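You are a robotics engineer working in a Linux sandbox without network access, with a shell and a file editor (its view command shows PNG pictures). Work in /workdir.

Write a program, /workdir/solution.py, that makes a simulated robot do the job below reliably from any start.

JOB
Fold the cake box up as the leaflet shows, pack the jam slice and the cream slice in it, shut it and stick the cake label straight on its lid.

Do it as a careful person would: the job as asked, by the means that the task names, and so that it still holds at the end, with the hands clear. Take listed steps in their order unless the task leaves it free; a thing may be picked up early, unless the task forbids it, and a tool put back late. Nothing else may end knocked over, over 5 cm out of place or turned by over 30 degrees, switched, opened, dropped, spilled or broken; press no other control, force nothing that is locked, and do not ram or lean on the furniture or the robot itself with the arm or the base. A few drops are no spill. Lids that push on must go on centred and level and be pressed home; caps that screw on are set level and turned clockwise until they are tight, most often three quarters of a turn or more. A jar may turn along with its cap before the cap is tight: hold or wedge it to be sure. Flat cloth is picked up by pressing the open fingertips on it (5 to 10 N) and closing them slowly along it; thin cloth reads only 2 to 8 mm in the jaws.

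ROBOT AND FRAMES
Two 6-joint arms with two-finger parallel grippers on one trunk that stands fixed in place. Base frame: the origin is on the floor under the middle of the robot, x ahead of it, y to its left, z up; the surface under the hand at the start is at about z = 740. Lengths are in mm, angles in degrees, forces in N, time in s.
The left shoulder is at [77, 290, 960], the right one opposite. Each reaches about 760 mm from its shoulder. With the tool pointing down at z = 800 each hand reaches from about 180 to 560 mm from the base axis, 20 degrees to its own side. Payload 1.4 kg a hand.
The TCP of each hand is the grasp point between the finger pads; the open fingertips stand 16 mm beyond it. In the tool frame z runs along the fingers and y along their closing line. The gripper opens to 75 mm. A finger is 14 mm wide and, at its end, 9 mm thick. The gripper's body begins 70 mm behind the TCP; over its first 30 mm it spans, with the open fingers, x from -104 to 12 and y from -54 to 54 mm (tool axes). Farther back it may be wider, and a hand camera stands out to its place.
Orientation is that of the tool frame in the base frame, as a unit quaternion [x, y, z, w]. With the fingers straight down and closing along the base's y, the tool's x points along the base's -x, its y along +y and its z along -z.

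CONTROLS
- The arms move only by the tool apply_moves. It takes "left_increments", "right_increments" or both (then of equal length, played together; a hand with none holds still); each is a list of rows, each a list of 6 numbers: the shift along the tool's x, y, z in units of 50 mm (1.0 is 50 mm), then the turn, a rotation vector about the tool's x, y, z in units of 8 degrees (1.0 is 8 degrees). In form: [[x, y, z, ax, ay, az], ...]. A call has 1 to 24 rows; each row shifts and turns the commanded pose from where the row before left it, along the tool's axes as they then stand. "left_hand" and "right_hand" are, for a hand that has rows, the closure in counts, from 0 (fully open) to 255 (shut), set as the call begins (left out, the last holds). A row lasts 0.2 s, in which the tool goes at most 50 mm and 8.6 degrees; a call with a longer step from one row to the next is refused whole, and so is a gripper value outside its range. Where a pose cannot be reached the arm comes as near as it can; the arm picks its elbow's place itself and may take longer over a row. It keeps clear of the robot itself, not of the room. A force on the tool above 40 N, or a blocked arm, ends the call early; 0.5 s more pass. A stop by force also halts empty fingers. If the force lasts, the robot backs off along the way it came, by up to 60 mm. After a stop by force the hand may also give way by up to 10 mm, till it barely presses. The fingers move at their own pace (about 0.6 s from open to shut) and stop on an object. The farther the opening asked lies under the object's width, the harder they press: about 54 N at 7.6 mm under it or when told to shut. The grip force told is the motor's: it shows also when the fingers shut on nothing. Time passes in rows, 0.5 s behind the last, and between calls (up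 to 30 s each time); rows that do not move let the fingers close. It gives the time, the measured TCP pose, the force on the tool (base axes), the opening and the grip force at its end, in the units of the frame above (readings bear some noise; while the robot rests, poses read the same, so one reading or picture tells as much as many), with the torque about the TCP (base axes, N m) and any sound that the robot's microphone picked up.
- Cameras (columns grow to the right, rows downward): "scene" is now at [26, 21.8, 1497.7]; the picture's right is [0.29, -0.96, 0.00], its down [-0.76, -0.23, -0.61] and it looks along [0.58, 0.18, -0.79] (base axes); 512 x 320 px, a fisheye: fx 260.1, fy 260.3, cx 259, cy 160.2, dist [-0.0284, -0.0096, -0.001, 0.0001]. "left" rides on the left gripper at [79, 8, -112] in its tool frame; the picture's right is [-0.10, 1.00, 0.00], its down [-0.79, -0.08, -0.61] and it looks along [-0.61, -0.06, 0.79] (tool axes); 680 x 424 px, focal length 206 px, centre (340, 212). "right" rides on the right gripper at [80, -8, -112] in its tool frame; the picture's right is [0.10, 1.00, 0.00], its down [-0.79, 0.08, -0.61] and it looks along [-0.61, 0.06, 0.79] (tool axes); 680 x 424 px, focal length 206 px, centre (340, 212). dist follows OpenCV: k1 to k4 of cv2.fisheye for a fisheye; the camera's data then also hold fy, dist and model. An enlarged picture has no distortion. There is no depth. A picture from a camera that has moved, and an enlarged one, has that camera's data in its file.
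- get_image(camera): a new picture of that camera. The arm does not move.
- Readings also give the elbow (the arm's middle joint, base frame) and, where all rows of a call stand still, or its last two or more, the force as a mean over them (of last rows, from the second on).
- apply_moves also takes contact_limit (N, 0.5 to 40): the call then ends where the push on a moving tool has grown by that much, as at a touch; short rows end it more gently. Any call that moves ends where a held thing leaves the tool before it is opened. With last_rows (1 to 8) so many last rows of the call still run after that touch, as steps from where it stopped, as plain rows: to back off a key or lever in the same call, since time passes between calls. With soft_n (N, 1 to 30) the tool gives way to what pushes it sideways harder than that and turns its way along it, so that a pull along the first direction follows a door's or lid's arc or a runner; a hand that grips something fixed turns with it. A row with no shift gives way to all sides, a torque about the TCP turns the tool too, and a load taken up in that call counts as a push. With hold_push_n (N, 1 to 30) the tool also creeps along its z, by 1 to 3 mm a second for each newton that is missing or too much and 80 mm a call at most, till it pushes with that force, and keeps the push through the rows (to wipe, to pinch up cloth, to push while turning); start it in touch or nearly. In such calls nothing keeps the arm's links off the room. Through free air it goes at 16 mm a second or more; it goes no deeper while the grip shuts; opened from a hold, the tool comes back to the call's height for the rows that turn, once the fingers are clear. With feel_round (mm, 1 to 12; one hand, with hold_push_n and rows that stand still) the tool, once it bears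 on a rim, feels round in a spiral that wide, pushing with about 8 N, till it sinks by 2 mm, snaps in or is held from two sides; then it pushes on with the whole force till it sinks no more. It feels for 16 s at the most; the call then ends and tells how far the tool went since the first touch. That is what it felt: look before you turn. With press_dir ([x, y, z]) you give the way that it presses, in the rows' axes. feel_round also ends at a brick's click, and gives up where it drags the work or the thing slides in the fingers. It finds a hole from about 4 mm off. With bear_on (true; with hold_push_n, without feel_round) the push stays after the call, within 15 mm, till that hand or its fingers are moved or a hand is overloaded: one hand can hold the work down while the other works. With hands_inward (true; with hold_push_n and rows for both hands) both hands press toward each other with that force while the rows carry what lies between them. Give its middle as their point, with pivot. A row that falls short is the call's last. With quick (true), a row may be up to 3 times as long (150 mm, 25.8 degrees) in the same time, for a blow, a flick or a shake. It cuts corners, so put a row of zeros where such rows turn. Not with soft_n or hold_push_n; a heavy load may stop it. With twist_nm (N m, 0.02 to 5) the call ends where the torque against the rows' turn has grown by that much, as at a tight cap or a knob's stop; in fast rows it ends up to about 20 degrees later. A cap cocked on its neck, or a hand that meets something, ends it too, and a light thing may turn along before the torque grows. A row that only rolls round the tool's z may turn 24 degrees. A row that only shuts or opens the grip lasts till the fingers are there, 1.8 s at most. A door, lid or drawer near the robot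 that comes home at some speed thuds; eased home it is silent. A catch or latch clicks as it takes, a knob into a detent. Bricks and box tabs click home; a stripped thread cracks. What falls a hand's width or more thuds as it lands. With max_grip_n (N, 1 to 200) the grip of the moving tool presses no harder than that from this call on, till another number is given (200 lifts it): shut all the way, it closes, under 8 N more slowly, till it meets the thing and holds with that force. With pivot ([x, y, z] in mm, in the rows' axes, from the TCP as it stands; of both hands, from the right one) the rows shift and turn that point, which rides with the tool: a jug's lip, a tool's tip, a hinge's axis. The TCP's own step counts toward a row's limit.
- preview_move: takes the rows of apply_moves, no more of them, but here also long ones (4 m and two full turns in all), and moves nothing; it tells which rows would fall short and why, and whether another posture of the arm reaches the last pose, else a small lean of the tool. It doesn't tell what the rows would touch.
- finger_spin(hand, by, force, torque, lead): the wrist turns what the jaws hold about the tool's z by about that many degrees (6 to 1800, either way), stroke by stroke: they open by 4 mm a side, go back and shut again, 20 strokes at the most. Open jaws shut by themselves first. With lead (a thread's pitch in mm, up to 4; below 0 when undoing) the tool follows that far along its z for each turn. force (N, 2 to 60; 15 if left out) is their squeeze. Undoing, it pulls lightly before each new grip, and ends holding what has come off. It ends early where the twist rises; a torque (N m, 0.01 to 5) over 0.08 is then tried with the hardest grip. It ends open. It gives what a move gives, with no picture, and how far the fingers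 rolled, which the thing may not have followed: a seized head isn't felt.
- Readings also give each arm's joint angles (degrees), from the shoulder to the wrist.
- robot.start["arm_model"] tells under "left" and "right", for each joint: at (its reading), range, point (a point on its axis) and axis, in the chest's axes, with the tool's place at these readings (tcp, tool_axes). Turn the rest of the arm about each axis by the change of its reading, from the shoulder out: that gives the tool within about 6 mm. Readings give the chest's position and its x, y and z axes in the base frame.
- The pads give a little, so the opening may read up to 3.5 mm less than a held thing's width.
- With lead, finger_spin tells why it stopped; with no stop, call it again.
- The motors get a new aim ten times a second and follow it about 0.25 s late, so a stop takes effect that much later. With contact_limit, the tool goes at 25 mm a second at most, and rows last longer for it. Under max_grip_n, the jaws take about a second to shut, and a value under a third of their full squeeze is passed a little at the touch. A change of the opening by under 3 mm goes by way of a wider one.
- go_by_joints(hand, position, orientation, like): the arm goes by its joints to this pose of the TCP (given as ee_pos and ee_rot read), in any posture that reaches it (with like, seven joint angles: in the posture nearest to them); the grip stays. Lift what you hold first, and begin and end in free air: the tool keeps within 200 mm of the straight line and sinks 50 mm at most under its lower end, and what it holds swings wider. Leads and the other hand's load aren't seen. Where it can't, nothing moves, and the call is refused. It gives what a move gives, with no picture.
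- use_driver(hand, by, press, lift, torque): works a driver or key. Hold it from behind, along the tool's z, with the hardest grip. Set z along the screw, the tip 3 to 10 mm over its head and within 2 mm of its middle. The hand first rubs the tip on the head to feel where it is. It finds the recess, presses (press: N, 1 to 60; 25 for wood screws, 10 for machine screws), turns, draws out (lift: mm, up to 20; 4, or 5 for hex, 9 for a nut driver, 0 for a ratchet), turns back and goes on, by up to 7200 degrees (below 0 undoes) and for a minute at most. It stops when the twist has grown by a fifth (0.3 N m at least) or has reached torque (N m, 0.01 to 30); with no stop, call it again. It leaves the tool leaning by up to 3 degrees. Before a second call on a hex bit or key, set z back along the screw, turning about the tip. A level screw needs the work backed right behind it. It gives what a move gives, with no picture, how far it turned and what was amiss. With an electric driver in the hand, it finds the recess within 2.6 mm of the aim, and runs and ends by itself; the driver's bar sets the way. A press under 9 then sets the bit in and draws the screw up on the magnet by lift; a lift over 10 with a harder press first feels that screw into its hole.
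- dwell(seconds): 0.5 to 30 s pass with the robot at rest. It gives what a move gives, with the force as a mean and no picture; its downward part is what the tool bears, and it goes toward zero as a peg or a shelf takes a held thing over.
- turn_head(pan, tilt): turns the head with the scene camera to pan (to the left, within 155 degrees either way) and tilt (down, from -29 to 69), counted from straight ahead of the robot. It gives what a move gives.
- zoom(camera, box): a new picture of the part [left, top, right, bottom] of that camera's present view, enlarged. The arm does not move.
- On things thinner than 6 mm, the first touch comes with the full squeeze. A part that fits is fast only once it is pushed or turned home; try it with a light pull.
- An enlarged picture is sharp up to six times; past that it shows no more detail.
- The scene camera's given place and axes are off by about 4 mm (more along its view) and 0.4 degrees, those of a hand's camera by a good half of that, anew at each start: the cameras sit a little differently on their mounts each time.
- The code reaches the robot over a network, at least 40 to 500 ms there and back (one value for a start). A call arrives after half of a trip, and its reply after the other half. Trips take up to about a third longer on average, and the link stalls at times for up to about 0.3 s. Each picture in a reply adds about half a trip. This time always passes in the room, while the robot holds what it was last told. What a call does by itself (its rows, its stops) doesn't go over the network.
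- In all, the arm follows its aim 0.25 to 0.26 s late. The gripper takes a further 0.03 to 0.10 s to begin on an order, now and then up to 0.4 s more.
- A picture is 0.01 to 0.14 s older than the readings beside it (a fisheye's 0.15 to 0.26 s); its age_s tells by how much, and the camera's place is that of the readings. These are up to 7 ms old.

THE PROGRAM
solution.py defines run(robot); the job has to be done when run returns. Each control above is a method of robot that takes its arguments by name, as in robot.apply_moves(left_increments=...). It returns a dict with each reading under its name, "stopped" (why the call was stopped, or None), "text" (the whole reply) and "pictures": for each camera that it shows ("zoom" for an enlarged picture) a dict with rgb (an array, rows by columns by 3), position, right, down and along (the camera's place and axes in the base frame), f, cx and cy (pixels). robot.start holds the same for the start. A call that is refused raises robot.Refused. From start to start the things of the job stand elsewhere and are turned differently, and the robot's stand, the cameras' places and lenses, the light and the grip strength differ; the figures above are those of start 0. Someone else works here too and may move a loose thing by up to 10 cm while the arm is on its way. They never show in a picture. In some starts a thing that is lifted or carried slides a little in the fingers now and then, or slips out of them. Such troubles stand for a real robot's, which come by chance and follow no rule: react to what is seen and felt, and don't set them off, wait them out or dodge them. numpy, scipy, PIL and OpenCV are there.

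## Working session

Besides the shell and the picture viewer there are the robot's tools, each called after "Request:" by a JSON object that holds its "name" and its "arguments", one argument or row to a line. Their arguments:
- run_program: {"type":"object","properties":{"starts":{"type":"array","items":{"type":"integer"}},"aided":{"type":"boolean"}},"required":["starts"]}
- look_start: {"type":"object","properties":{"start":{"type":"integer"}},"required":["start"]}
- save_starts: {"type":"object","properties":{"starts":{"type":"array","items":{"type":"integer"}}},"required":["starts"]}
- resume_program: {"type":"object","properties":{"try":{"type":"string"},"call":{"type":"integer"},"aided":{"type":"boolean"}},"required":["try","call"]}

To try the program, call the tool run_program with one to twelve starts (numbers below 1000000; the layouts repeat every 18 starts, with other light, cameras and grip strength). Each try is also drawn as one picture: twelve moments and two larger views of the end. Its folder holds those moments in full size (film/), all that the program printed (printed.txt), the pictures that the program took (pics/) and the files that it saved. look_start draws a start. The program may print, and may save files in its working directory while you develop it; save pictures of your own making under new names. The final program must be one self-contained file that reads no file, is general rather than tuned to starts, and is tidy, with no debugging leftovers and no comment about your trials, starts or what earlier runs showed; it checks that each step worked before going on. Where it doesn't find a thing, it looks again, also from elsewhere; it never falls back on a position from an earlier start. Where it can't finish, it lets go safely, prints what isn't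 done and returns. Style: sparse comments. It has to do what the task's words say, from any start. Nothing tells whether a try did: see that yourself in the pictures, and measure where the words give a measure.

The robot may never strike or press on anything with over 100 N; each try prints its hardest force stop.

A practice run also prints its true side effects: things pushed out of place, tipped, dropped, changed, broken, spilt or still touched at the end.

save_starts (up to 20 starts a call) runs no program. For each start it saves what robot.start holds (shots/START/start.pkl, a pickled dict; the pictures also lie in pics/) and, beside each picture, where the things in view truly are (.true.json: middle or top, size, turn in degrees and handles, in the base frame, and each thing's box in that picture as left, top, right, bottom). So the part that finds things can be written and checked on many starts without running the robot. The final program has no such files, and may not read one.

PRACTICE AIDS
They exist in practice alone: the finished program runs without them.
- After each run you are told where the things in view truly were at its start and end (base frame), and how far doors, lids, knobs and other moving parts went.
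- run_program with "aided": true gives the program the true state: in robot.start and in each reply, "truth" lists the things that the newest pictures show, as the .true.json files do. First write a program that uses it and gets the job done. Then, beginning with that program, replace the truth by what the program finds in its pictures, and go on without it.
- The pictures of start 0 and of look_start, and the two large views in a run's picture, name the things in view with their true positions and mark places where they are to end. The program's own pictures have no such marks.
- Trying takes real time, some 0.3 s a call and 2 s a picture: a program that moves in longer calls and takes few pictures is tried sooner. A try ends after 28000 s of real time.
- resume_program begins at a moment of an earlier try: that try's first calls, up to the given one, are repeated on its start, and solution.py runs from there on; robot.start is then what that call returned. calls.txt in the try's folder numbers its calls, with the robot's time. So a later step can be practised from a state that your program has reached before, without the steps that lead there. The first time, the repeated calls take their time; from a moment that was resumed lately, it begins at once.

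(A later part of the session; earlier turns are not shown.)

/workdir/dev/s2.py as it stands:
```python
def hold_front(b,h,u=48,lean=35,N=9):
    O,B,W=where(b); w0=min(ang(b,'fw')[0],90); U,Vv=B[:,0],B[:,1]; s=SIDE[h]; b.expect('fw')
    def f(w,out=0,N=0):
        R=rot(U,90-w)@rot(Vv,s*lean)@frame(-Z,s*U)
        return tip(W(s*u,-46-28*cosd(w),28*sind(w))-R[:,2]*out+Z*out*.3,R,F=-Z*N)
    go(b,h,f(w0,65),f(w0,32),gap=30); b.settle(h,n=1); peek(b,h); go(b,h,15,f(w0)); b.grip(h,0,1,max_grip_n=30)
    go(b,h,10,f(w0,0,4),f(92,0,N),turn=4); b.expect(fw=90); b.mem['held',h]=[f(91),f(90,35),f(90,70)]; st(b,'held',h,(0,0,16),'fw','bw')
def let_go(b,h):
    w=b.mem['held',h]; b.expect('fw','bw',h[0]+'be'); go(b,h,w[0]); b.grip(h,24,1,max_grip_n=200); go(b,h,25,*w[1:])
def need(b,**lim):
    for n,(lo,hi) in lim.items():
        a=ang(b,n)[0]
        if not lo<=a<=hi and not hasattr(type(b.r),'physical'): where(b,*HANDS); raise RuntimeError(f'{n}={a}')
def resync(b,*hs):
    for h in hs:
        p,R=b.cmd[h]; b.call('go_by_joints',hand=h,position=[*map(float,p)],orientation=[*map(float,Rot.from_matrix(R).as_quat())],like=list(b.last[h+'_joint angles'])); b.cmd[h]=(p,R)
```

```bash
cd /workdir; cat dev/vis.py dev/cal4.py; cat b.sh lg.sh
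```

```text
TABLE=740.
SLICES=('jam slice','cream slice')
def campose(c): return V(*c['position']),np.column_stack([c['right'],c['down'],c['along']])
def withpose(c,p,R): return dict(c,position=p,right=R[:,0],down=R[:,1],along=R[:,2])
def sample(img,uv):
    uv=(uv-.5).astype(np.float32)
    return cv2.remap(img,uv[...,0],uv[...,1],cv2.INTER_LINEAR,borderMode=cv2.BORDER_REPLICATE)
def tones(rgb):
    """brightness, redness and blueness, on a log scale"""
    L=np.log(rgb.astype(np.float32)+8)
    return np.stack([L[...,1],L[...,0]-L[...,1],L[...,2]-L[...,1]],-1)
def plan_view(c,centre,z,half,mm):
    """the picture laid on the level z: columns along x, rows along y"""
    g=np.arange(-half,half+mm/2,mm); P=np.stack(np.broadcast_arrays(centre[0]+g,centre[1]+g[:,None],z),-1); uv=proj(c,P); H,W=c['rgb'].shape[:2]
    seen=(uv>0).all(-1)&(uv<(W,H)).all(-1)&((P-c['position'])@c['along']>10)
    blur=mm*c['f']/norm(V(*centre[:2],z)-c['position'])/2.5
    return tones(sample(cv2.GaussianBlur(c['rgb'],(0,0),max(blur,.3)),uv))*seen[...,None],P
def match(img,pattern,yaws,mm,floor):
    """best score, offset from the image's middle, and turn of the pattern"""
    n=len(img); mid=(n-1)/2; grain=(np.indices((n,n)).sum(0)%2*2-1).astype(np.float32)*floor; found=[]
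    pattern=np.dstack([pattern,np.zeros(pattern.shape[:2])]).astype(np.float32)
    for yaw in yaws:
        turned=cv2.warpAffine(img,cv2.getRotationMatrix2D((mid,mid),float(yaw),1),(n,n),borderMode=cv2.BORDER_REPLICATE)
        S=cv2.matchTemplate(np.dstack([turned,grain]),pattern,cv2.TM_CCOEFF_NORMED); j,i=np.unravel_index(S[1:-1,1:-1].argmax(),V(*S.shape).astype(int)-2); S=S[j:j+3,i:i+3]
        at=V(i+1+peak(S[1]),j+1+peak(S[:,1]))+(V(*pattern.shape[1::-1])-1)/2-mid
        found.append((float(S[1,1]),rot(Z,yaw)@V(*at*mm,0),float(yaw)))
    k=int(np.argmax([f[0] for f in found])); score,at,yaw=found[k]
    if 0<k<len(found)-1: yaw+=peak([f[0] for f in found[k-1:k+2]])*(yaws[1]-yaws[0])
    return score,at,yaw
def peak(s): return float(np.clip((s[0]-s[2])/min(2*(s[0]-2*s[1]+s[2]),-1e-9),-.5,.5))
def pattern(name,mm):
    """top view of a slice or of the label, as brightness and redness"""
    k=4; w,h=(56,78) if name=='cake label' else(68,40); nx,ny=int(w/mm),int(h/mm)
    a,c=np.meshgrid((np.arange(nx*k)+.5-nx*k/2)*mm/k,(np.arange(ny*k)+.5-ny*k/2)*mm/k); img=np.zeros((*a.shape,3),np.uint8); img[:]=(228,220,205)
    if name=='jam slice': img[np.hypot(abs(abs(a)-10.5)-10.5,c)>7]=(165,22,35)
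    elif name=='cream slice':
        for half,tall,colour in((14,33,(200,65,60)),(6.5,23,(222,165,150))): img[(np.hypot((abs(a)-16)/half,np.maximum(c+16,0)/tall)<1)&(c>-16)]=colour
    else:
        img[(abs(a)<17)&(c<7)&(c>-25)]=(195,180,170); img[np.hypot(a/7,(c-20)/8)<1]=(185,45,40); img[(abs(a)>24)|(abs(c)>35)]=(70,70,70)
    return tones(cv2.GaussianBlur(cv2.resize(img,(nx,ny),interpolation=cv2.INTER_AREA),(0,0),.7))[...,:2]
def find(c,name,near,z,reach,yaw=None):
    """score, place and turn of a slice or the label within reach of near"""
    steps=[(2.5,reach,np.arange(-180,0 if name=='jam slice' else 180,10.) if yaw is None else yaw+np.arange(-30,31,10.))]
    for mm,half,yaws in steps+[(1.,8,None)]:
        view=plan_view(c,near,z,half+50,mm)[0]
        score,at,yaw=match(view[...,:2].copy(),pattern(name,mm),yaw+np.arange(-8,9,2.) if yaws is None else yaws,mm,.2); near=V(*near[:2],z)+at
    return score,near,yaw
def silhouette(A,eye,mm,half=256):
    """the box with the hinge angles A as it covers the table, seen from eye (box frame)"""
    n=int(half/mm)*2+1; img=np.zeros((n,n),np.uint8)
    for P in corners(A).values():
        P=eye+(P-eye)*(eye[2]/(eye[2]-P[:,2:])); cv2.fillPoly(img,[np.round((P[:,:2]/mm+n//2)*16).astype(np.int32)],255,cv2.LINE_AA,4)
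    return img.astype(np.float32)/255
def corners(A): return {n:V(*PANELS[n][3])@R[:,:2].T+t for n,(R,t) in fold(A).items()}
def find_box(c,near,reach,A,yaws,level):
    """rough place and turn of the box from its pink outline"""
    mm=5; view,_=plan_view(c,near,TABLE,reach+260,mm); red=view[...,1]-level
    pink=np.clip(np.minimum(red-.12,.9-red)/.15,0,1)
    shape=silhouette(A,(c['position']-V(*near[:2],TABLE))@rot(Z,np.mean(yaws)),mm)
    score,at,yaw=match(pink,shape,yaws,mm,.05)
    return score,V(*near[:2],TABLE)+at,yaw
def step_at(profile,width):
    k=np.r_[np.ones(width),-np.ones(width)]
    return int(np.convolve(profile,k,'valid').argmax())+width
def find_table(c,O,yaw):
    """front edge, far limit and left end of the free table top, and its redness"""
    mm=4; view,P=plan_view(c,(500,200),TABLE,520,mm); x,y=P[0,:,0],P[:,0,1]
    flat=silhouette({},V(0,0,1e3),mm); L=((P-O)@rot(Z,yaw))[...,:2]/mm+len(flat)/2
    near=lambda r:sample(cv2.dilate(np.pad(flat,30),np.ones((r,r))),L+30)>.3
    card=near(7); ref=np.median(view[near(21)&~card&(P[...,0]>O[0]-60)],0); d=view-ref
    bare=np.exp(-((d[...,1]/.07)**2+(d[...,2]/.07)**2+(np.minimum(d[...,0]+.5,0)/.3)**2))
    known=~card&(d[...,1]<.25)&(abs(y)<300)[:,None]; rows=(bare*known).sum(0)/(known.sum(0)+1)
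    edge=x[x<400][step_at(rows[x<400],8)]
    far=(x>edge+300)&(x<edge+590); sheet=(cv2.blur(bare,(3,3))<.5)&(d[...,0]>.15)&(d[...,1]<.25)&~card
    wide=cv2.morphologyEx(sheet.astype(np.uint8),cv2.MORPH_OPEN,np.ones((23,3),np.uint8))[abs(y)<300][:,far].any(0)
    foot=x[far][wide.argmax()]-8 if wide.any() else edge+590
    cols=bare[:,(x>edge+350)&(x<edge+560)].mean(1); wall=y[y>330][step_at(-cols[y>330],8)]
    return dict(edge=float(edge),foot=float(foot),wall=float(wall),level=float(ref[1])),bare
from scipy.optimize import least_squares
def rim_points(step=5):
    """points on the flat blank's outline, with their outward normals"""
    P,N=[],[]
    for poly in(V(*p[3]) for p in PANELS.values()):
        after=np.roll(poly,-1,0); turn=np.sign((poly[:,0]*after[:,1]-poly[:,1]*after[:,0]).sum())
        for a,d in zip(poly,after-poly):
            n=int(norm(d)/step)
            for t in(np.arange(n)+.5)/max(n,1): P.append((*(a+d*t),1.5)); N.append(V(d[1],-d[0],0)*turn/norm(d))
    P,N=V(*P),V(*N); flat=silhouette({},V(0,0,1e6),1); free=sample(flat,(P+N*6)[None,:,:2]+len(flat)/2)[0]<.1
    return P[free],N[free]
RIM_P,RIM_N=rim_points()
def pink_edges(c,uv,n,reach,pink,mask=None):
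    """where the card ends along the normals n through the pixels uv"""
    H,W=c['rgb'].shape[:2]; s=np.arange(-reach-4,reach+4.01,.5)
    rgb=sample(c['rgb'],uv[:,None]+n[:,None]*s[None,:,None]).astype(np.float32); red=tones(rgb)[...,1]-pink
    D=rgb[...,0]-np.exp(pink-.35)*rgb[...,1]; g=(D[:,:-4]-D[:,4:])[:,6:-6]/(rgb.sum(-1)+30)[:,:-16]
    g*=(red[:,:-16]>-.14)&(red[:,:-16]<.3)&(red[:,16:]<-.18)
    k=np.clip(g.argmax(1),1,g.shape[1]-2); i=np.arange(len(k)); a,m,d=g[i,k-1],g[i,k],g[i,k+1]
    E=uv+n*(s[8:-8][k]+np.clip(.25*(a-d)/np.minimum(a-2*m+d,-1e-6),-.5,.5))[:,None]
    ok=(m>.02)&(E>5).all(1)&(E<(W-5,H-5)).all(1)
    if mask is not None: ok&=sample(mask,E[None])[0]<.5
    return E,ok
def pink_level(c,P):
    uv=proj(c,P); H,W=c['rgb'].shape[:2]; uv=uv[(uv>0).all(1)&(uv<(W,H)).all(1)&((P-c['position'])@c['along']>20)]
    return float(np.percentile(tones(sample(c['rgb'],uv[None]))[0,:,1],65)) if len(uv) else .35
def fit_camera(c,O,B,mask=None,reaches=(30,16,8,4,3),prior=V(.1,.1,.1,.1,.1,.1)):
    """the camera's true place and axes from the outline of the flat blank, and how many edge points agree"""
    p,R=campose(c); P=O+RIM_P@B.T; N=RIM_N@B.T; pink=pink_level(c,O+(RIM_P*.7)@B.T); x=np.zeros(6)
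    def moved(x):
        Q=expm(x[3:]*.3); return withpose(c,p+x[:3],Q@R)
    for reach in reaches:
        cam=moved(x); uv=proj(cam,P); t=proj(cam,P+np.cross(Z,N))-uv; n=np.c_[t[:,1],-t[:,0]]/np.hypot(*t.T)[:,None]
        n*=np.sign(((proj(cam,P+N)-uv)*n).sum(1))[:,None]
        E,ok=pink_edges(c,uv,n,reach,pink,mask); ok&=(P-p)@c['along']>20
        f=lambda x:((proj(moved(x),P[ok])-E[ok])*n[ok]).sum(1)
        for it in range(6):
            r=f(x); J=np.array([(f(x+e*.01)-r)/.01 for e in np.eye(6)]).T; w=1/(1+(r/(reach/6 if it>1 else reach/2))**2)
            x=x-np.linalg.solve(J.T@(J*w[:,None])+np.diag(prior**2),J.T@(w*r)+prior**2*x)
    return *campose(moved(x)),int((abs(r)<1).sum())
def own_mask(c):
    dark=(c['rgb'].astype(int).sum(-1)<170).astype(np.uint8); dark[:170]=0; dark[:,:165]=0; dark[:,515:]=0
    return cv2.dilate(dark,np.ones((7,7),np.uint8)).astype(np.float32)
def true_cam(b,h,c):
    tp,tR=b.read(h); a,A=b.pose(h); p0,R0=campose(c); m=b.mem.get('mount',{}).get(h,np.zeros(6)); R=A@tR.T@R0
    return withpose(c,a+A@tR.T@(p0-tp)+R@m[:3],R@expm(m[3:]))
def bundle(shots,O):
    """the blank's shift and turn, then each arm's errors and its camera's mount"""
    spread=np.r_[6,6,.5,np.tile((.45,.15,.25,2.2,1.4,2.4,.6,.9,1.2,1.65,1.65,2.3,.1,.1,.3),2)]
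    def misfit(x):
        out=[x/spread]; D=rot(Z,x[2])
        for h,q,at,axes,p,R in shots:
            e=x[3:18] if h=='left' else x[18:]; a,A=true_pose(h,q,e[:9]); cam=A@axes
            out+=[(O+V(*x[:2],0)+D@(p-O)-a-A@at-cam@e[9:12])/.5,logm(D@R@(cam@expm(e[12:])).T)/.1]
        return np.concatenate(out)
    r=least_squares(misfit,np.zeros(33),loss='soft_l1',f_scale=3,x_scale=spread,ftol=1e-4); return r.x,r.fun
def calibrate(b):
    O,B=b.mem['O'],b.mem['B']; c=scene(b,O+B@V(0,50,0),78); p,R,good=fit_camera(c,O,B,prior=V(.1,.1,.3,1,1,.1)); p0,R0=campose(c)
    Q=R0@R.T; O=b.mem['O']=V(*(p0+Q@(O-p))[:2],TABLE); B=b.mem['B']=rot(Z,heading(Q@B)); shots=[]; C=O+B@V(0,30,0); C=V(np.clip(C[0],330,min(450,b.mem['table']['foot']-190)),np.clip(C[1],-60,60))
    for h,s in(('right',-1),('left',1)):
        for dx,dy,z,yaw,side,back in((-70,70,870,0,0,0),(-30,110,850,70,0,0),(-40,40,840,-35,30,0),(0,60,840,20,10,20),(-50,100,830,100,25,5)):
            R=rot(X,-s*side)@rot(Y,-back)@rot(Z,-s*yaw)@DOWN; p=V(max(C[0]+dx,290),C[1]+s*dy,z)
            for _ in range(12):
                if ik(h,p,R)[1]<.1 and ik(h,p,R)[0][3]<78: break
                p+=unit(V(77,s*290,z)-p)*15
            b.move(**{h:(p,R)},hold=1); view=b.pic(h)
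            cp,cR,good=fit_camera(true_cam(b,h,view),O,B,own_mask(view))
            tp,tR=b.read(h); p0,R0=campose(view); print(h,good,end=' ')
            if good>60: shots.append((h,b.angles_now(h),tR.T@(p0-tp),tR.T@R0,cp,cR))
        stow(b,h)
    x,r=bundle(shots,O); print('rms',np.sqrt((r**2).mean()).round(2),x[:3],x[3:18],x[18:])
    b.off={'left':x[3:12],'right':x[18:27]}; b.mem.update(mount={'left':x[12:18],'right':x[27:]},O=O+V(x[0],x[1],0),B=rot(Z,x[2])@B); pickle.dump(shots,open('shots.pkl','wb'))
    p,R,good=fit_camera(c,b.mem['O'],b.mem['B'],prior=V(.2,.2,.2,.7,.7,.7)); b.mem['eye']=(p-c['position'],R@campose(c)[1].T); print('scene',good,p-c['position'],logm(b.mem['eye'][1]))
def scene(b,P=None,half=62):
    """a scene picture, enlarged round the point P, with the camera's corrected place"""
    c=b.pic('scene') if P is None else b.zoom('scene',b.mem['head'],P,half)
    if P is None: b.mem['head']=dict(c,rgb=np.zeros(c['rgb'].shape[:2],bool))
    d,Q=b.mem.get('eye',(0,np.eye(3))); p,R=campose(c)
    return withpose(c,p+d,Q@R)
#!/bin/bash
cd /workdir; ./mk.sh dev/lib2.py dev/card.py dev/vis.py dev/cal4.py dev/s1.py dev/s2.py dev/s3.py dev/fr.py ${1:-dev/m1.py}
#!/bin/bash
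# lg.sh RUN 'regex' [starts...]
r=$1; p=$2; shift; shift
for d in $( [ $# = 0 ] && ls -d runs/${r}_start* || for s in "$@"; do echo runs/${r}_start$s; done); do echo "== ${d#*_}"; grep -E "$p" $d/log.txt | cut -c1-${W:-125} | sed 's/  */ /g; s/\[ /[/g; s/\.0 / /g'; done
```

```bash
cd /workdir; cat dev/fake2.py; cat dev/off.py dev/pk.py dev/tr.py dev/bx.py
```

```text
"""dry run of solution.py: python3 dev/fake.py RUN CALL"""
import sys,glob,os,builtins
src=open('/workdir/solution.py').read(); geo=open('/workdir/dev/geo2.py').read()
import pickle
import json
shot=int(sys.argv[1]); call=0; truth={}
for f in glob.glob(f'/workdir/shots/{shot}/pics/*.true.json'):
    for t in json.load(open(f))['things']: truth[t['name']]=t
last=pickle.load(open(f'/workdir/shots/{shot}/start.pkl','rb'))
EDGE=[268,316,220,262,312,196,316,224,260,268,268,216,220,304,312,316,320,224][shot]
os.makedirs('/tmp/fake',exist_ok=True); os.chdir('/tmp/fake')
say=print; exec(src); exec(geo)
print=lambda *a,**k:say(*a) if 'Traceback' in str(a[:1]) else None
ALL={}
class Fake:
    class Refused(Exception): pass
    def __init__(s):
        s.cmd={h:(V(*last[h+'_ee_pos']),Rot.from_quat(last[h+'_ee_rot']).as_matrix()) for h in HANDS}; s.q={h:joints(last,h) for h in HANDS}; s.gap={h:last[h+'_finger_gap'] for h in HANDS}; s.n=call; s.start=s.rep()
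    def rep(s):
        r=dict(text='',stopped=None,truth=list(truth.values()),clock=0,pictures={})
        for h in HANDS:
            p,R=s.cmd[h]; r.update({h+'_ee_pos':p,h+'_ee_rot':Rot.from_matrix(R).as_quat(),h+'_joint angles':np.insert(s.q[h],2,0),h+'_finger_gap':s.gap[h],h+'_gripper_force':0,h+'_force':[0,0,0],h+'_moment':[0,0,0]})
        return r
    def apply_moves(s,**kw):
        s.n+=1; W={}
        for h in HANDS:
            if h+'_hand' in kw: s.gap[h]=75*(1-kw[h+'_hand']/255)
        N=max(len(kw.get(h+'_increments',[])) for h in HANDS)
        for i in range(N):
            for h in HANDS:
                if h+'_increments' in kw:
                    r=V(*kw[h+'_increments'][i]); p,R=s.cmd[h]; s.cmd[h]=(p+R@r[:3]*50,R@expm(r[3:]*8))
                    if norm(r[:3])>1.001 or norm(r[3:])>1.075: W['step']=(0,i)
                    s.q[h],e=ik(h,*s.cmd[h],s.q[h]); m=np.minimum(s.q[h]-QLO,QHI-s.q[h])
                    if e>.5 or m.min()<2: W[h+' reach']=min(W.get(h+' reach',(9,)),(round(float(m.min()-e),1),i,list(np.round(s.q[h]).astype(int).tolist())))
            S={h:spheres(h,s.q[h],s.gap[h]) for h in HANDS}; d=clear(*S.values())
            if d[0]<6: W['arms']=min(W.get('arms',(99,)),(round(d[0]),i,*d[1:]))
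            for h in HANDS:
                d=deck(S[h])
                if d[0]<12: W[h+' deck']=min(W.get(h+' deck',(99,)),(round(d[0]),i,d[1]))
        s.warn(W); return s.rep()
    def physical(s,aim,T,kw):
        W={}; cur={h:aim[h][:2] for h in HANDS}; q=dict(s.q); gap={h:75*(1-kw[h+'_hand']/255) if h+'_hand' in kw else s.gap[h] for h in HANDS}
        for k in range(max(len(t) for t in T.values())):
            nx={h:T[h][min(k,len(T[h])-1)][:2] if h in T else cur[h] for h in HANDS}
            n=int(max(norm(nx[h][0]-cur[h][0])/25+norm(logm(nx[h][1]@cur[h][1].T))/12 for h in HANDS))+1
            for f in np.arange(1,n+1)/n:
                S={}
                for h in HANDS:
                    q[h],e=ik(h,cur[h][0]*(1-f)+nx[h][0]*f,expm(logm(nx[h][1]@cur[h][1].T)*f)@cur[h][1],q[h]); S[h]=a=spheres(h,q[h],gap[h])
                    if e>.5: W['P '+h+' reach']=(round(e),k)
                    m=len(WR)+len(BODY); z=a[:m,2]-a[:m,3]-742
                    if z.min()<4: W['P '+h+' table']=min(W.get('P '+h+' table',(99,)),(round(z.min()),k,part(z.argmin())))
                    d=deck(a)
                    if d[0]<4: W['P '+h+' deck']=min(W.get('P '+h+' deck',(99,)),(round(d[0]),k,d[1]))
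                    l=truth['cake label']; Bf=rot(Z,l['yaw']); c=np.abs((a[:,:3]-V(*l['centre'][:2],777)-Bf@V(0,49,0))@Bf)-(60,59,38); d=np.linalg.norm(np.maximum(c,0),axis=1)-a[:,3]
                    if d.min()<6: W['P '+h+' feeder']=min(W.get('P '+h+' feeder',(99,)),(round(d.min()),k,part(d.argmin())))
                if 'A' in BOT[0].mem:
                    for h in T:
                        for nm_,v_ in card_hits(*fk(h,q[h])[:2],gap[h],BOT[0].mem['O'],BOT[0].mem['B'],BOT[0].mem['A']).items():
                            if nm_ not in BOT[0].mem.get('touch',()): W[h[0]+'>'+nm_]=min(W.get(h[0]+'>'+nm_,(99,)),(*v_,k))
                d=clear(*S.values())
                if d[0]<6: W['P arms']=min(W.get('P arms',(99,)),(round(d[0]),k,*d[1:]))
            cur=nx
        s.warn(W)
    def warn(s,W):
        if W:
            f=sys._getframe(); ls=[]
            while f:
                if f.f_code.co_filename=='<string>': ls.append(f'{f.f_code.co_name}:{f.f_lineno-NL}')
                f=f.f_back
            ls=[l for l in ls[::-1] if l.split(':')[0] not in('main','path','move','call','apply_moves','warn','physical','run','go','grip','still','pin','unpin','within_reach','<listcomp>','<dictcomp>','rest','prepare','where','g')]
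            ls=ls or['main:0']; D=ALL.setdefault((ls[0].split(':')[0],sum(1 for _ in 'x')*COUNT[ls[0].split(':')[0]]),{}); ln=ls[0].split(':')[1]
            for k,v in W.items():
                if k.startswith('P ') and 'reach' in k: v=(-v[0],)+v[1:]
                if k not in D or v[0]<D[k][0]: D[k]=(*v,'L'+ln)
    def get_image(s,camera): s.n+=1; r=s.rep(); r['pictures']={camera:dict(rgb=np.zeros((424,680,3),np.uint8),position=X,right=X,down=Y,along=Z,f=200,cx=340,cy=212)}; return r
    def zoom(s,**k): return s.get_image('zoom')
    def __getattr__(s,n):
        def f(**k): s.n+=1; return s.rep()
        return f
NL=0
ang=lambda b,*n:[b.mem.get('A',{}).get(x,0) for x in n]
def where(b,*away):
    if away: aside(b,*away)
    return b.mem['O'],b.mem['B'],lambda u,v,z,O=b.mem['O'],B=b.mem['B']:O+B@V(u,v,z)
peek=close_look=st=lambda *a,**k:None
locate=lambda b,n:b.mem[n]
def main(b):
    t=truth['cake box']; stow(b,*HANDS); b.mem.update(O=V(*t['centre'][:2],740),B=rot(Z,t['yaw']),A={},table=dict(edge=EDGE,foot=EDGE+(368 if shot==7 else 395),wall={0:552,4:592,7:476,14:532,16:624}.get(shot,500))); b.mem['d']=(0,np.eye(3),0)
    for n in(*SLICES,'cake label'): b.mem[n]=(V(*truth[n]['centre'][:2],767 if n in SLICES else 815),truth[n]['yaw'])
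    if sys.argv[2:]==['tray']: S3=stages(b)[2]; b.mem.update(O=S3[0],B=rot(Z,-90),A=dict(fw=88,bw=80,l=-58,tf=50,llw=88,rlw=88,lwt=76,rwt=76,lfe=75,rfe=75,lbe=75,rbe=75)); clamp(b,'right'); return tray(b)
    S3=prepare(b)
    if len(sys.argv)>2: rest(b,S3)
import collections; COUNT=collections.Counter()
def counted(n,f):
    def g(*a,**k): COUNT[n]+=1; return f(*a,**k)
    return g
for n in("wing_in","sideflap",'wing','carry','ear','clamp','side','hold_front','pack'): globals()[n]=counted(n,globals()[n])
BOT=[]; _i=Bot.__init__
def _j(s,r): _i(s,r); BOT.append(s)
Bot.__init__=_j
Bot.settle=lambda *a,**k:None
Bot.pose=lambda s,h:s.aim[h][:2]
Bot.save=Bot.dump=lambda s:None
run_=globals()['run']; run_(Fake()); [say(*k,'|',*[a+' '+','.join(map(str,b)).replace(' ','')+';' for a,b in v.items()]) for k,v in ALL.items()]; say('dry run done')
import json,glob,sys,pickle
def load(f):
    c=json.load(open(f+'.json')); c={k:(np.array(v) if isinstance(v,list) else v) for k,v in c.items()}; c['rgb']=cv2.imread(f+'.png')[...,::-1].copy(); return c
def shot_truth(s):
    T={}
    for f in glob.glob(f'/workdir/shots/{s}/pics/*.true.json'):
        for t in json.load(open(f))['things']: T[t['name']]=t
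    return T
def pictures(run):
    hist=pickle.load(open(run+'/hist.pkl','rb')); files=sorted(f[:-4] for f in glob.glob(run+'/pics/*.png') if '/000_' not in f); out={}; last=None; k=0
    for n,name,kw,cmd,r,pics in hist:
        if 'left_ee_pos' in r: last=r
        if pics: out[n]=dict(n=n,cam=kw.get('camera'),zoom=name=='zoom',file=files[k],last=last,truth=r.get('truth',[]),cmd=cmd); k+=1
    return out
import sys,os
exec(open('/workdir/dev/lib2.py').read()); exec(open('/workdir/dev/off.py').read())
# pk.py cols width run:lo:hi[:tag] ...
fs=[]
for a in sys.argv[3:]:
    run,lo,hi,*tag=a.split(':'); run='/workdir/runs/'+run.replace('/','_start'); P=pictures(run); M=pickle.load(open(run+'/marks.pkl','rb'))[0]
    for n,t,*_ in M:
        if int(lo)<=n<=int(hi) and(not tag or tag[0] in t): fs.append(P[n]['file']+'.png'); print(n,t,end='; ')
os.system(f'python3 /workdir/mont.py m {sys.argv[1]} {sys.argv[2]} '+' '.join(fs))
import sys,pickle,numpy as np
run,lo,hi=sys.argv[1].split(':'); H=pickle.load(open('/workdir/runs/'+run.replace('/','_start')+'/hist.pkl','rb')); names=sys.argv[2:]
for n,name,kw,cmd,r,pics in H:
    if int(lo)<=n<=int(hi):
        T={''.join(w[0] for w in t['name'].replace('cake box ','').split()):t for t in r.get('truth',[])}; c=T.get('cb',{})
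        print(n,name[:5],''.join(k[0] for k in kw if 'incr' in k),c.get('centre'),c.get('yaw'),c.get('tilt'),*[f"{k}={T[k]['now']:.0f}" for k in names if k in T],r.get('left_finger_gap'),r.get('right_finger_gap'))
import pickle,sys
r,lo,hi=sys.argv[1].split(':'); a,s=r.split('/')
H=pickle.load(open(f'/workdir/runs/{a}_start{s}/hist.pkl','rb'))
for n,name,kw,cmd,rep,pics in H:
    if int(lo)<=n<=int(hi):
        T={t['name']:t for t in rep.get('truth',[])}; c=T.get('cake box',{})
        print(n,name[:5],''.join(k[0] for k in kw if k.endswith('ments')),[int(x) for x in c.get('centre',())],c.get('yaw'),c.get('tilt',''),'L',[int(x) for x in rep.get('left_ee_pos',())],rep.get('left_finger_gap'),'R',[int(x) for x in rep.get('right_ee_pos',())],rep.get('right_finger_gap'),rep['stopped'] or '')
```

```bash
cd /workdir; W=170 ./lg.sh 080 '.' 11 | tail -62; cat dev/geo2.py
```

```text
368 611 tilt fw=91 bw=83? lfe=89 lbe=88 low=83 lwt=74 liw=6 | 365 -23 -91 [-94 -8 37] [0 -6 -2]
370 616 down fw=91 bw=83? lfe=89 lbe=89 low=89 lwt=99 liw=49 | 365 -23 -91 [-92 -17 2] [1 2 -10]
371 619 28 fw=91 bw=83? lfe=90 lbe=90 low=90 lwt=102 liw=54 | 365 -23 -91 [-87 -15 2] [-1 0 -4]
 [372] ['stopped in row 3 (left hand): the held thing left the tool; the commanded pose is now the measured one']
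373 622 18 fw=91 bw=83? lfe=89 lbe=89 low=89 lwt=75 liw=100 | 366 -24 -91 [-93 -13 3] [-2 -2 -4]
374 623 11 fw=91 bw=83? lfe=89 lbe=89 low=90 lwt=74 liw=101 | 366 -24 -91 [-87 -13 2] [-3 0 -3]
 [376] ['heard: click']
376 626 pinch fw=91 bw=83? lfe=89 lbe=89 low=90 lwt=91 liw=89 | 366 -24 -91 [-85 -8 9] [-1 0 2]
 gap 6 23.5
377 631 slide fw=91 bw=83? lfe=89 lbe=89 low=90 lwt=91 liw=89 | 366 -24 -91 [-86 -9 7] [0 2 -17]
381 635 side fw=92 bw=83? lfe=89 lbe=89 low=90 lwt=91 liw=88 | 366 -24 -91 [-121 -6 86] [2 2 3]
386 644 wing in llw=120 l=-65 bw=86? | 366 -24 -91 [-72 90 95] [5 11 2]
387 646 wing llw=89 l=-65? bw=86 | 366 -24 -91 [-112 81 128] [-3 -9 -1]
[392] [366.0, -24.0, 741.0] -90 0 {'lfe': 89, 'liw': 87, 'low': 89, 'lwt': 91, 'rbe': 89, 'rfe': 89, 'riw': 86, 'rlw': 76, 'row': 89, 'rwt': 93}
TRAY 392
 jam slice 0.82 [-0.6 -1.2 0. ] 0.2
 close jam slice 0.74 [-1.3 1.8 0. ] -0.2
 took jam slice -0.051031625414225346 20 41.7
 down 41.9
 packed (array([33., 13., 21.]), 85.05103162541423, 90)
 cream slice 0.82 [-0.6 -1.1 0. ] -0.8
 close cream slice 0.7 [-1.4 2. 0. ] -0.6
 took cream slice -0.051031625414225346 20 41.5
 down 41.5
 packed (array([-33.4, 3.1, 15. ]), 268.0510316254142, 0)
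441 720 held fw=90 bw=83 | 352 -168 -95 [-39 -41 32] [1 3 -5]
446 727 wing in rlw=118 l=-66 bw=83? | 352 -168 -95 [75 92 92] [-2 -3 -1]
447 729 wing rlw=86 l=-66 bw=83 | 352 -168 -95 [113 82 125] [2 5 3]
453 738 push fw=90 bw=84 l=-39 tf=82 llw=83 rlw=86 | 352 -168 -95 [50 129 148] [0 -2 -1]
454 741 push fw=90 bw=84? l=9 tf=118 llw=83 rlw=86 | 352 -168 -95 [54 45 130] [0 0 -4]
455 742 push fw=90 bw=84? l=2 tf=115 llw=83 rlw=86 | 352 -168 -95 [56 34 116] [0 3 -1]
456 743 push fw=90 bw=84? l=-1 tf=114 llw=83 rlw=86 | 352 -168 -95 [55 38 112] [0 0 -2]
461 752 wedge fw=90 bw=84 l=1 tf=116 llw=83 rlw=86 | 349 -166 -96 [53 34 109] [-1 -5 -7]
462 754 125 fw=90 bw=84 l=14 tf=114 llw=83 rlw=86 | 349 -166 -96 [53 18 106] [-1 -6 -7]
463 756 138 fw=90 bw=84 l=27 tf=113 llw=83 rlw=86 | 349 -165 -96 [52 6 98] [-2 -4 -9]
464 757 148 fw=90 bw=84 l=39 tf=113 llw=86 rlw=86 | 350 -164 -97 2 [50 -1 90] [3 0 -10]
465 758 157 fw=90 bw=84 l=47 tf=113 llw=87 rlw=87 | 350 -164 -97 6 [52 1 86] [-2 0 -11]
466 760 (158, 20) fw=90 bw=85 l=32 tf=104 llw=88 rlw=86 | 350 -158 -98 [47 2 87] [0 -1 -9]
467 762 (159, 8) fw=90 bw=87 l=16 tf=66 llw=88 rlw=92 | 303 -155 -98 [55 -34 70] [-4 3 -5]
468 763 (161, 0) fw=90 bw=88 l=12 tf=68 llw=88 rlw=86 | 296 -152 -103 [56 -49 67] [-1 3 -1]
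469 765 (172, 6) fw=90 bw=88 l=8 tf=80 llw=88 rlw=86 | 298 -150 -104 [55 -48 63] [0 6 -6]
470 766 (180, 7) fw=90 bw=88 l=17 tf=81 llw=88 rlw=86 | 299 -150 -104 8 [56 -41 60] [0 1 -11]
471 768 (181, 12) fw=90 bw=87 l=27 tf=81 llw=88 rlw=86 | 300 -150 -104 16 [56 -35 57] [-2 1 -14]
472 770 shut fw=90 bw=87 l=6 tf=65 llw=88 rlw=86 | 300 -150 -103 [51 -42 124] [3 -4 0]
[474] [300.0, -150.0, 741.0] -103 0 {'bw': 87, 'fw': 90, 'llw': 87, 'l': -5, 'rbe': 89, 'rfe': 89, 'riw': 86, 'rlw': 85, 'row': 89, 'rwt': 93, 'tf': 61}
Traceback (most recent call last):
 File "solution.py", line 171, in run
 try: main(b)
 ~~~~^^^
 File "solution.py", line 663, in main
 rest(b,prepare(b))
 ~~~~^^^^^^^^^^^^^^
 File "solution.py", line 668, in rest
 tray(b)
 ~~~~^^^
 File "solution.py", line 672, in tray
 pack(b,SLICES[0],33); pack(b,SLICES[1],-31); where(b,*HANDS); hold_front(b,'left',42,42,4); wing_in(b,'right'); shut(b); where(b,*HANDS); b.angles(); need(b,l=(75,100
 ~~~~^^^^^^^^^^^^
 File "solution.py", line 527, in need
 if not lo<=a<=hi and not hasattr(type(b.r),'physical'): where(b,*HANDS); raise RuntimeError(f'{n}={a}')
 ^^^^^^^^^^^^^^^^^^^^^^^^^^^^^^
RuntimeError: l=-5.3
def links(h,q):
    m=V(1,1 if h=='left' else -1,1); pts=JP*m; ax=JA*(m if h=='left' else -m); R=np.eye(3); F=[]
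    for j in range(6):
        Q=expm(ax[j]*(q[j]-Q0[j])); o=pts[j].copy()
        pts[j:]=(pts[j:]-o)@Q.T+o; ax[j:]=ax[j:]@Q.T; R=Q@R
        F.append((o,R*m))
    return F[2:]
WR=[(0,0,0,0,40),(0,60,0,30,38),(0,120,0,50,36),(0,180,5,55,37),(0,245,0,60,35),(1,1,-35,-13,30),(1,1,20,0,30),(1,63,1,-50,39),(1,68,-5,-76,34),(1,74,0,-81,31),(2,-31,-10,-6,27),(2,-45,-3,-16,31),(2,20,8,5,43)]
BODY=[(x,y,z,5) for x in np.linspace(-101,8,8) for y in np.linspace(-48,48,7) for z in(-76,-98) if abs(y)<(45 if x<-90 else 99)]+[(-44,0,-115,32),(-44,0,-135,32)]+[(79+a,b,-112+c,8) for a in(-10,10) for b in(-12,12) for c in(-12,8)]+[(52,0,-122,9),(25,0,-115,9)]
FING=[(x,y,z,3) for z in np.linspace(13,-68,10) for x in np.linspace(4.5,-4.5-.8*(13-z),5) for y in(3,5+.06*(13-z))]
def spheres(h,q,gap):
    F=links(h,q); p,R=fk(h,q)[:2]; W=np.array([[*(F[l][0]+F[l][1]@V(x,y,z)),r] for l,x,y,z,r in WR])
    f=np.array(FING); T=np.vstack([BODY,f+(0,gap/2,0,0),(f+(0,gap/2,0,0))*(1,-1,1,1)])
    return np.vstack([W,np.c_[p+T[:,:3]@R.T,T[:,3]]])
def clear(a,b):
    d=np.linalg.norm(a[:,None,:3]-b[None,:,:3],axis=-1)-a[:,3][:,None]-b[:,3]; i,j=np.unravel_index(d.argmin(),d.shape); return d[i,j],part(i),part(j)
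def part(i): return 'arm%d'%WR[i][0] if i<len(WR) else 'cam' if len(WR)+len(BODY)-10<=i<len(WR)+len(BODY) else 'body' if i<len(WR)+len(BODY) else 'fing'
def deck(a):
    d=np.hypot(np.maximum(a[:,0]-166,0),np.maximum(a[:,2]-866,0))-a[:,3]; return d.min(),part(d.argmin())
FTIP=[(x,y,z,1.5) for z in np.linspace(14.5,-68,22) for x in np.linspace(6,-6-.8*(14.5-z),int(3+(14.5-z)/7)) for y in(1.5,6.5+.3*(14.5-z))]
def hand_cloud(p,R,gap):
    f=np.array(FTIP); T=np.vstack([BODY,f+(0,gap/2,0,0),(f+(0,gap/2,0,0))*(1,-1,1,1)])
    return p+T[:,:3]@R.T,T
def card_hits(p,R,gap,O,B,A,margin=2,skip=8):
    P,T=hand_cloud(p,R,gap); P=(P-O)@B; out={}
    for name,(Q,t) in fold(A).items():
        poly=np.array(PANELS[name][3],float); L=(P-t)@Q; a=poly; d=np.roll(poly,-1,0)-a; ok=(d**2).sum(1)>0; a,d=a[ok],d[ok]
        w=L[:,None,:2]-a; s=np.clip((w*d).sum(-1)/(d*d).sum(-1),0,1); e=np.linalg.norm(w-s[...,None]*d,axis=-1).min(1)
        cr=((a[:,1]>L[:,1:2])!=(a[:,1]+d[:,1]>L[:,1:2]))&(w[...,0]<w[...,1]*d[:,0]/np.where(d[:,1]==0,1e-9,d[:,1])); e[cr.sum(1)%2==1]=0
        D=np.hypot(e,L[:,2])-.75-T[:,3]; D[T[:,2]>16-skip]=99; i=D.argmin()
        if D[i]<margin: out[name]=(int(round(D[i])),'up%d'%(16-T[i,2]))
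    return out
```

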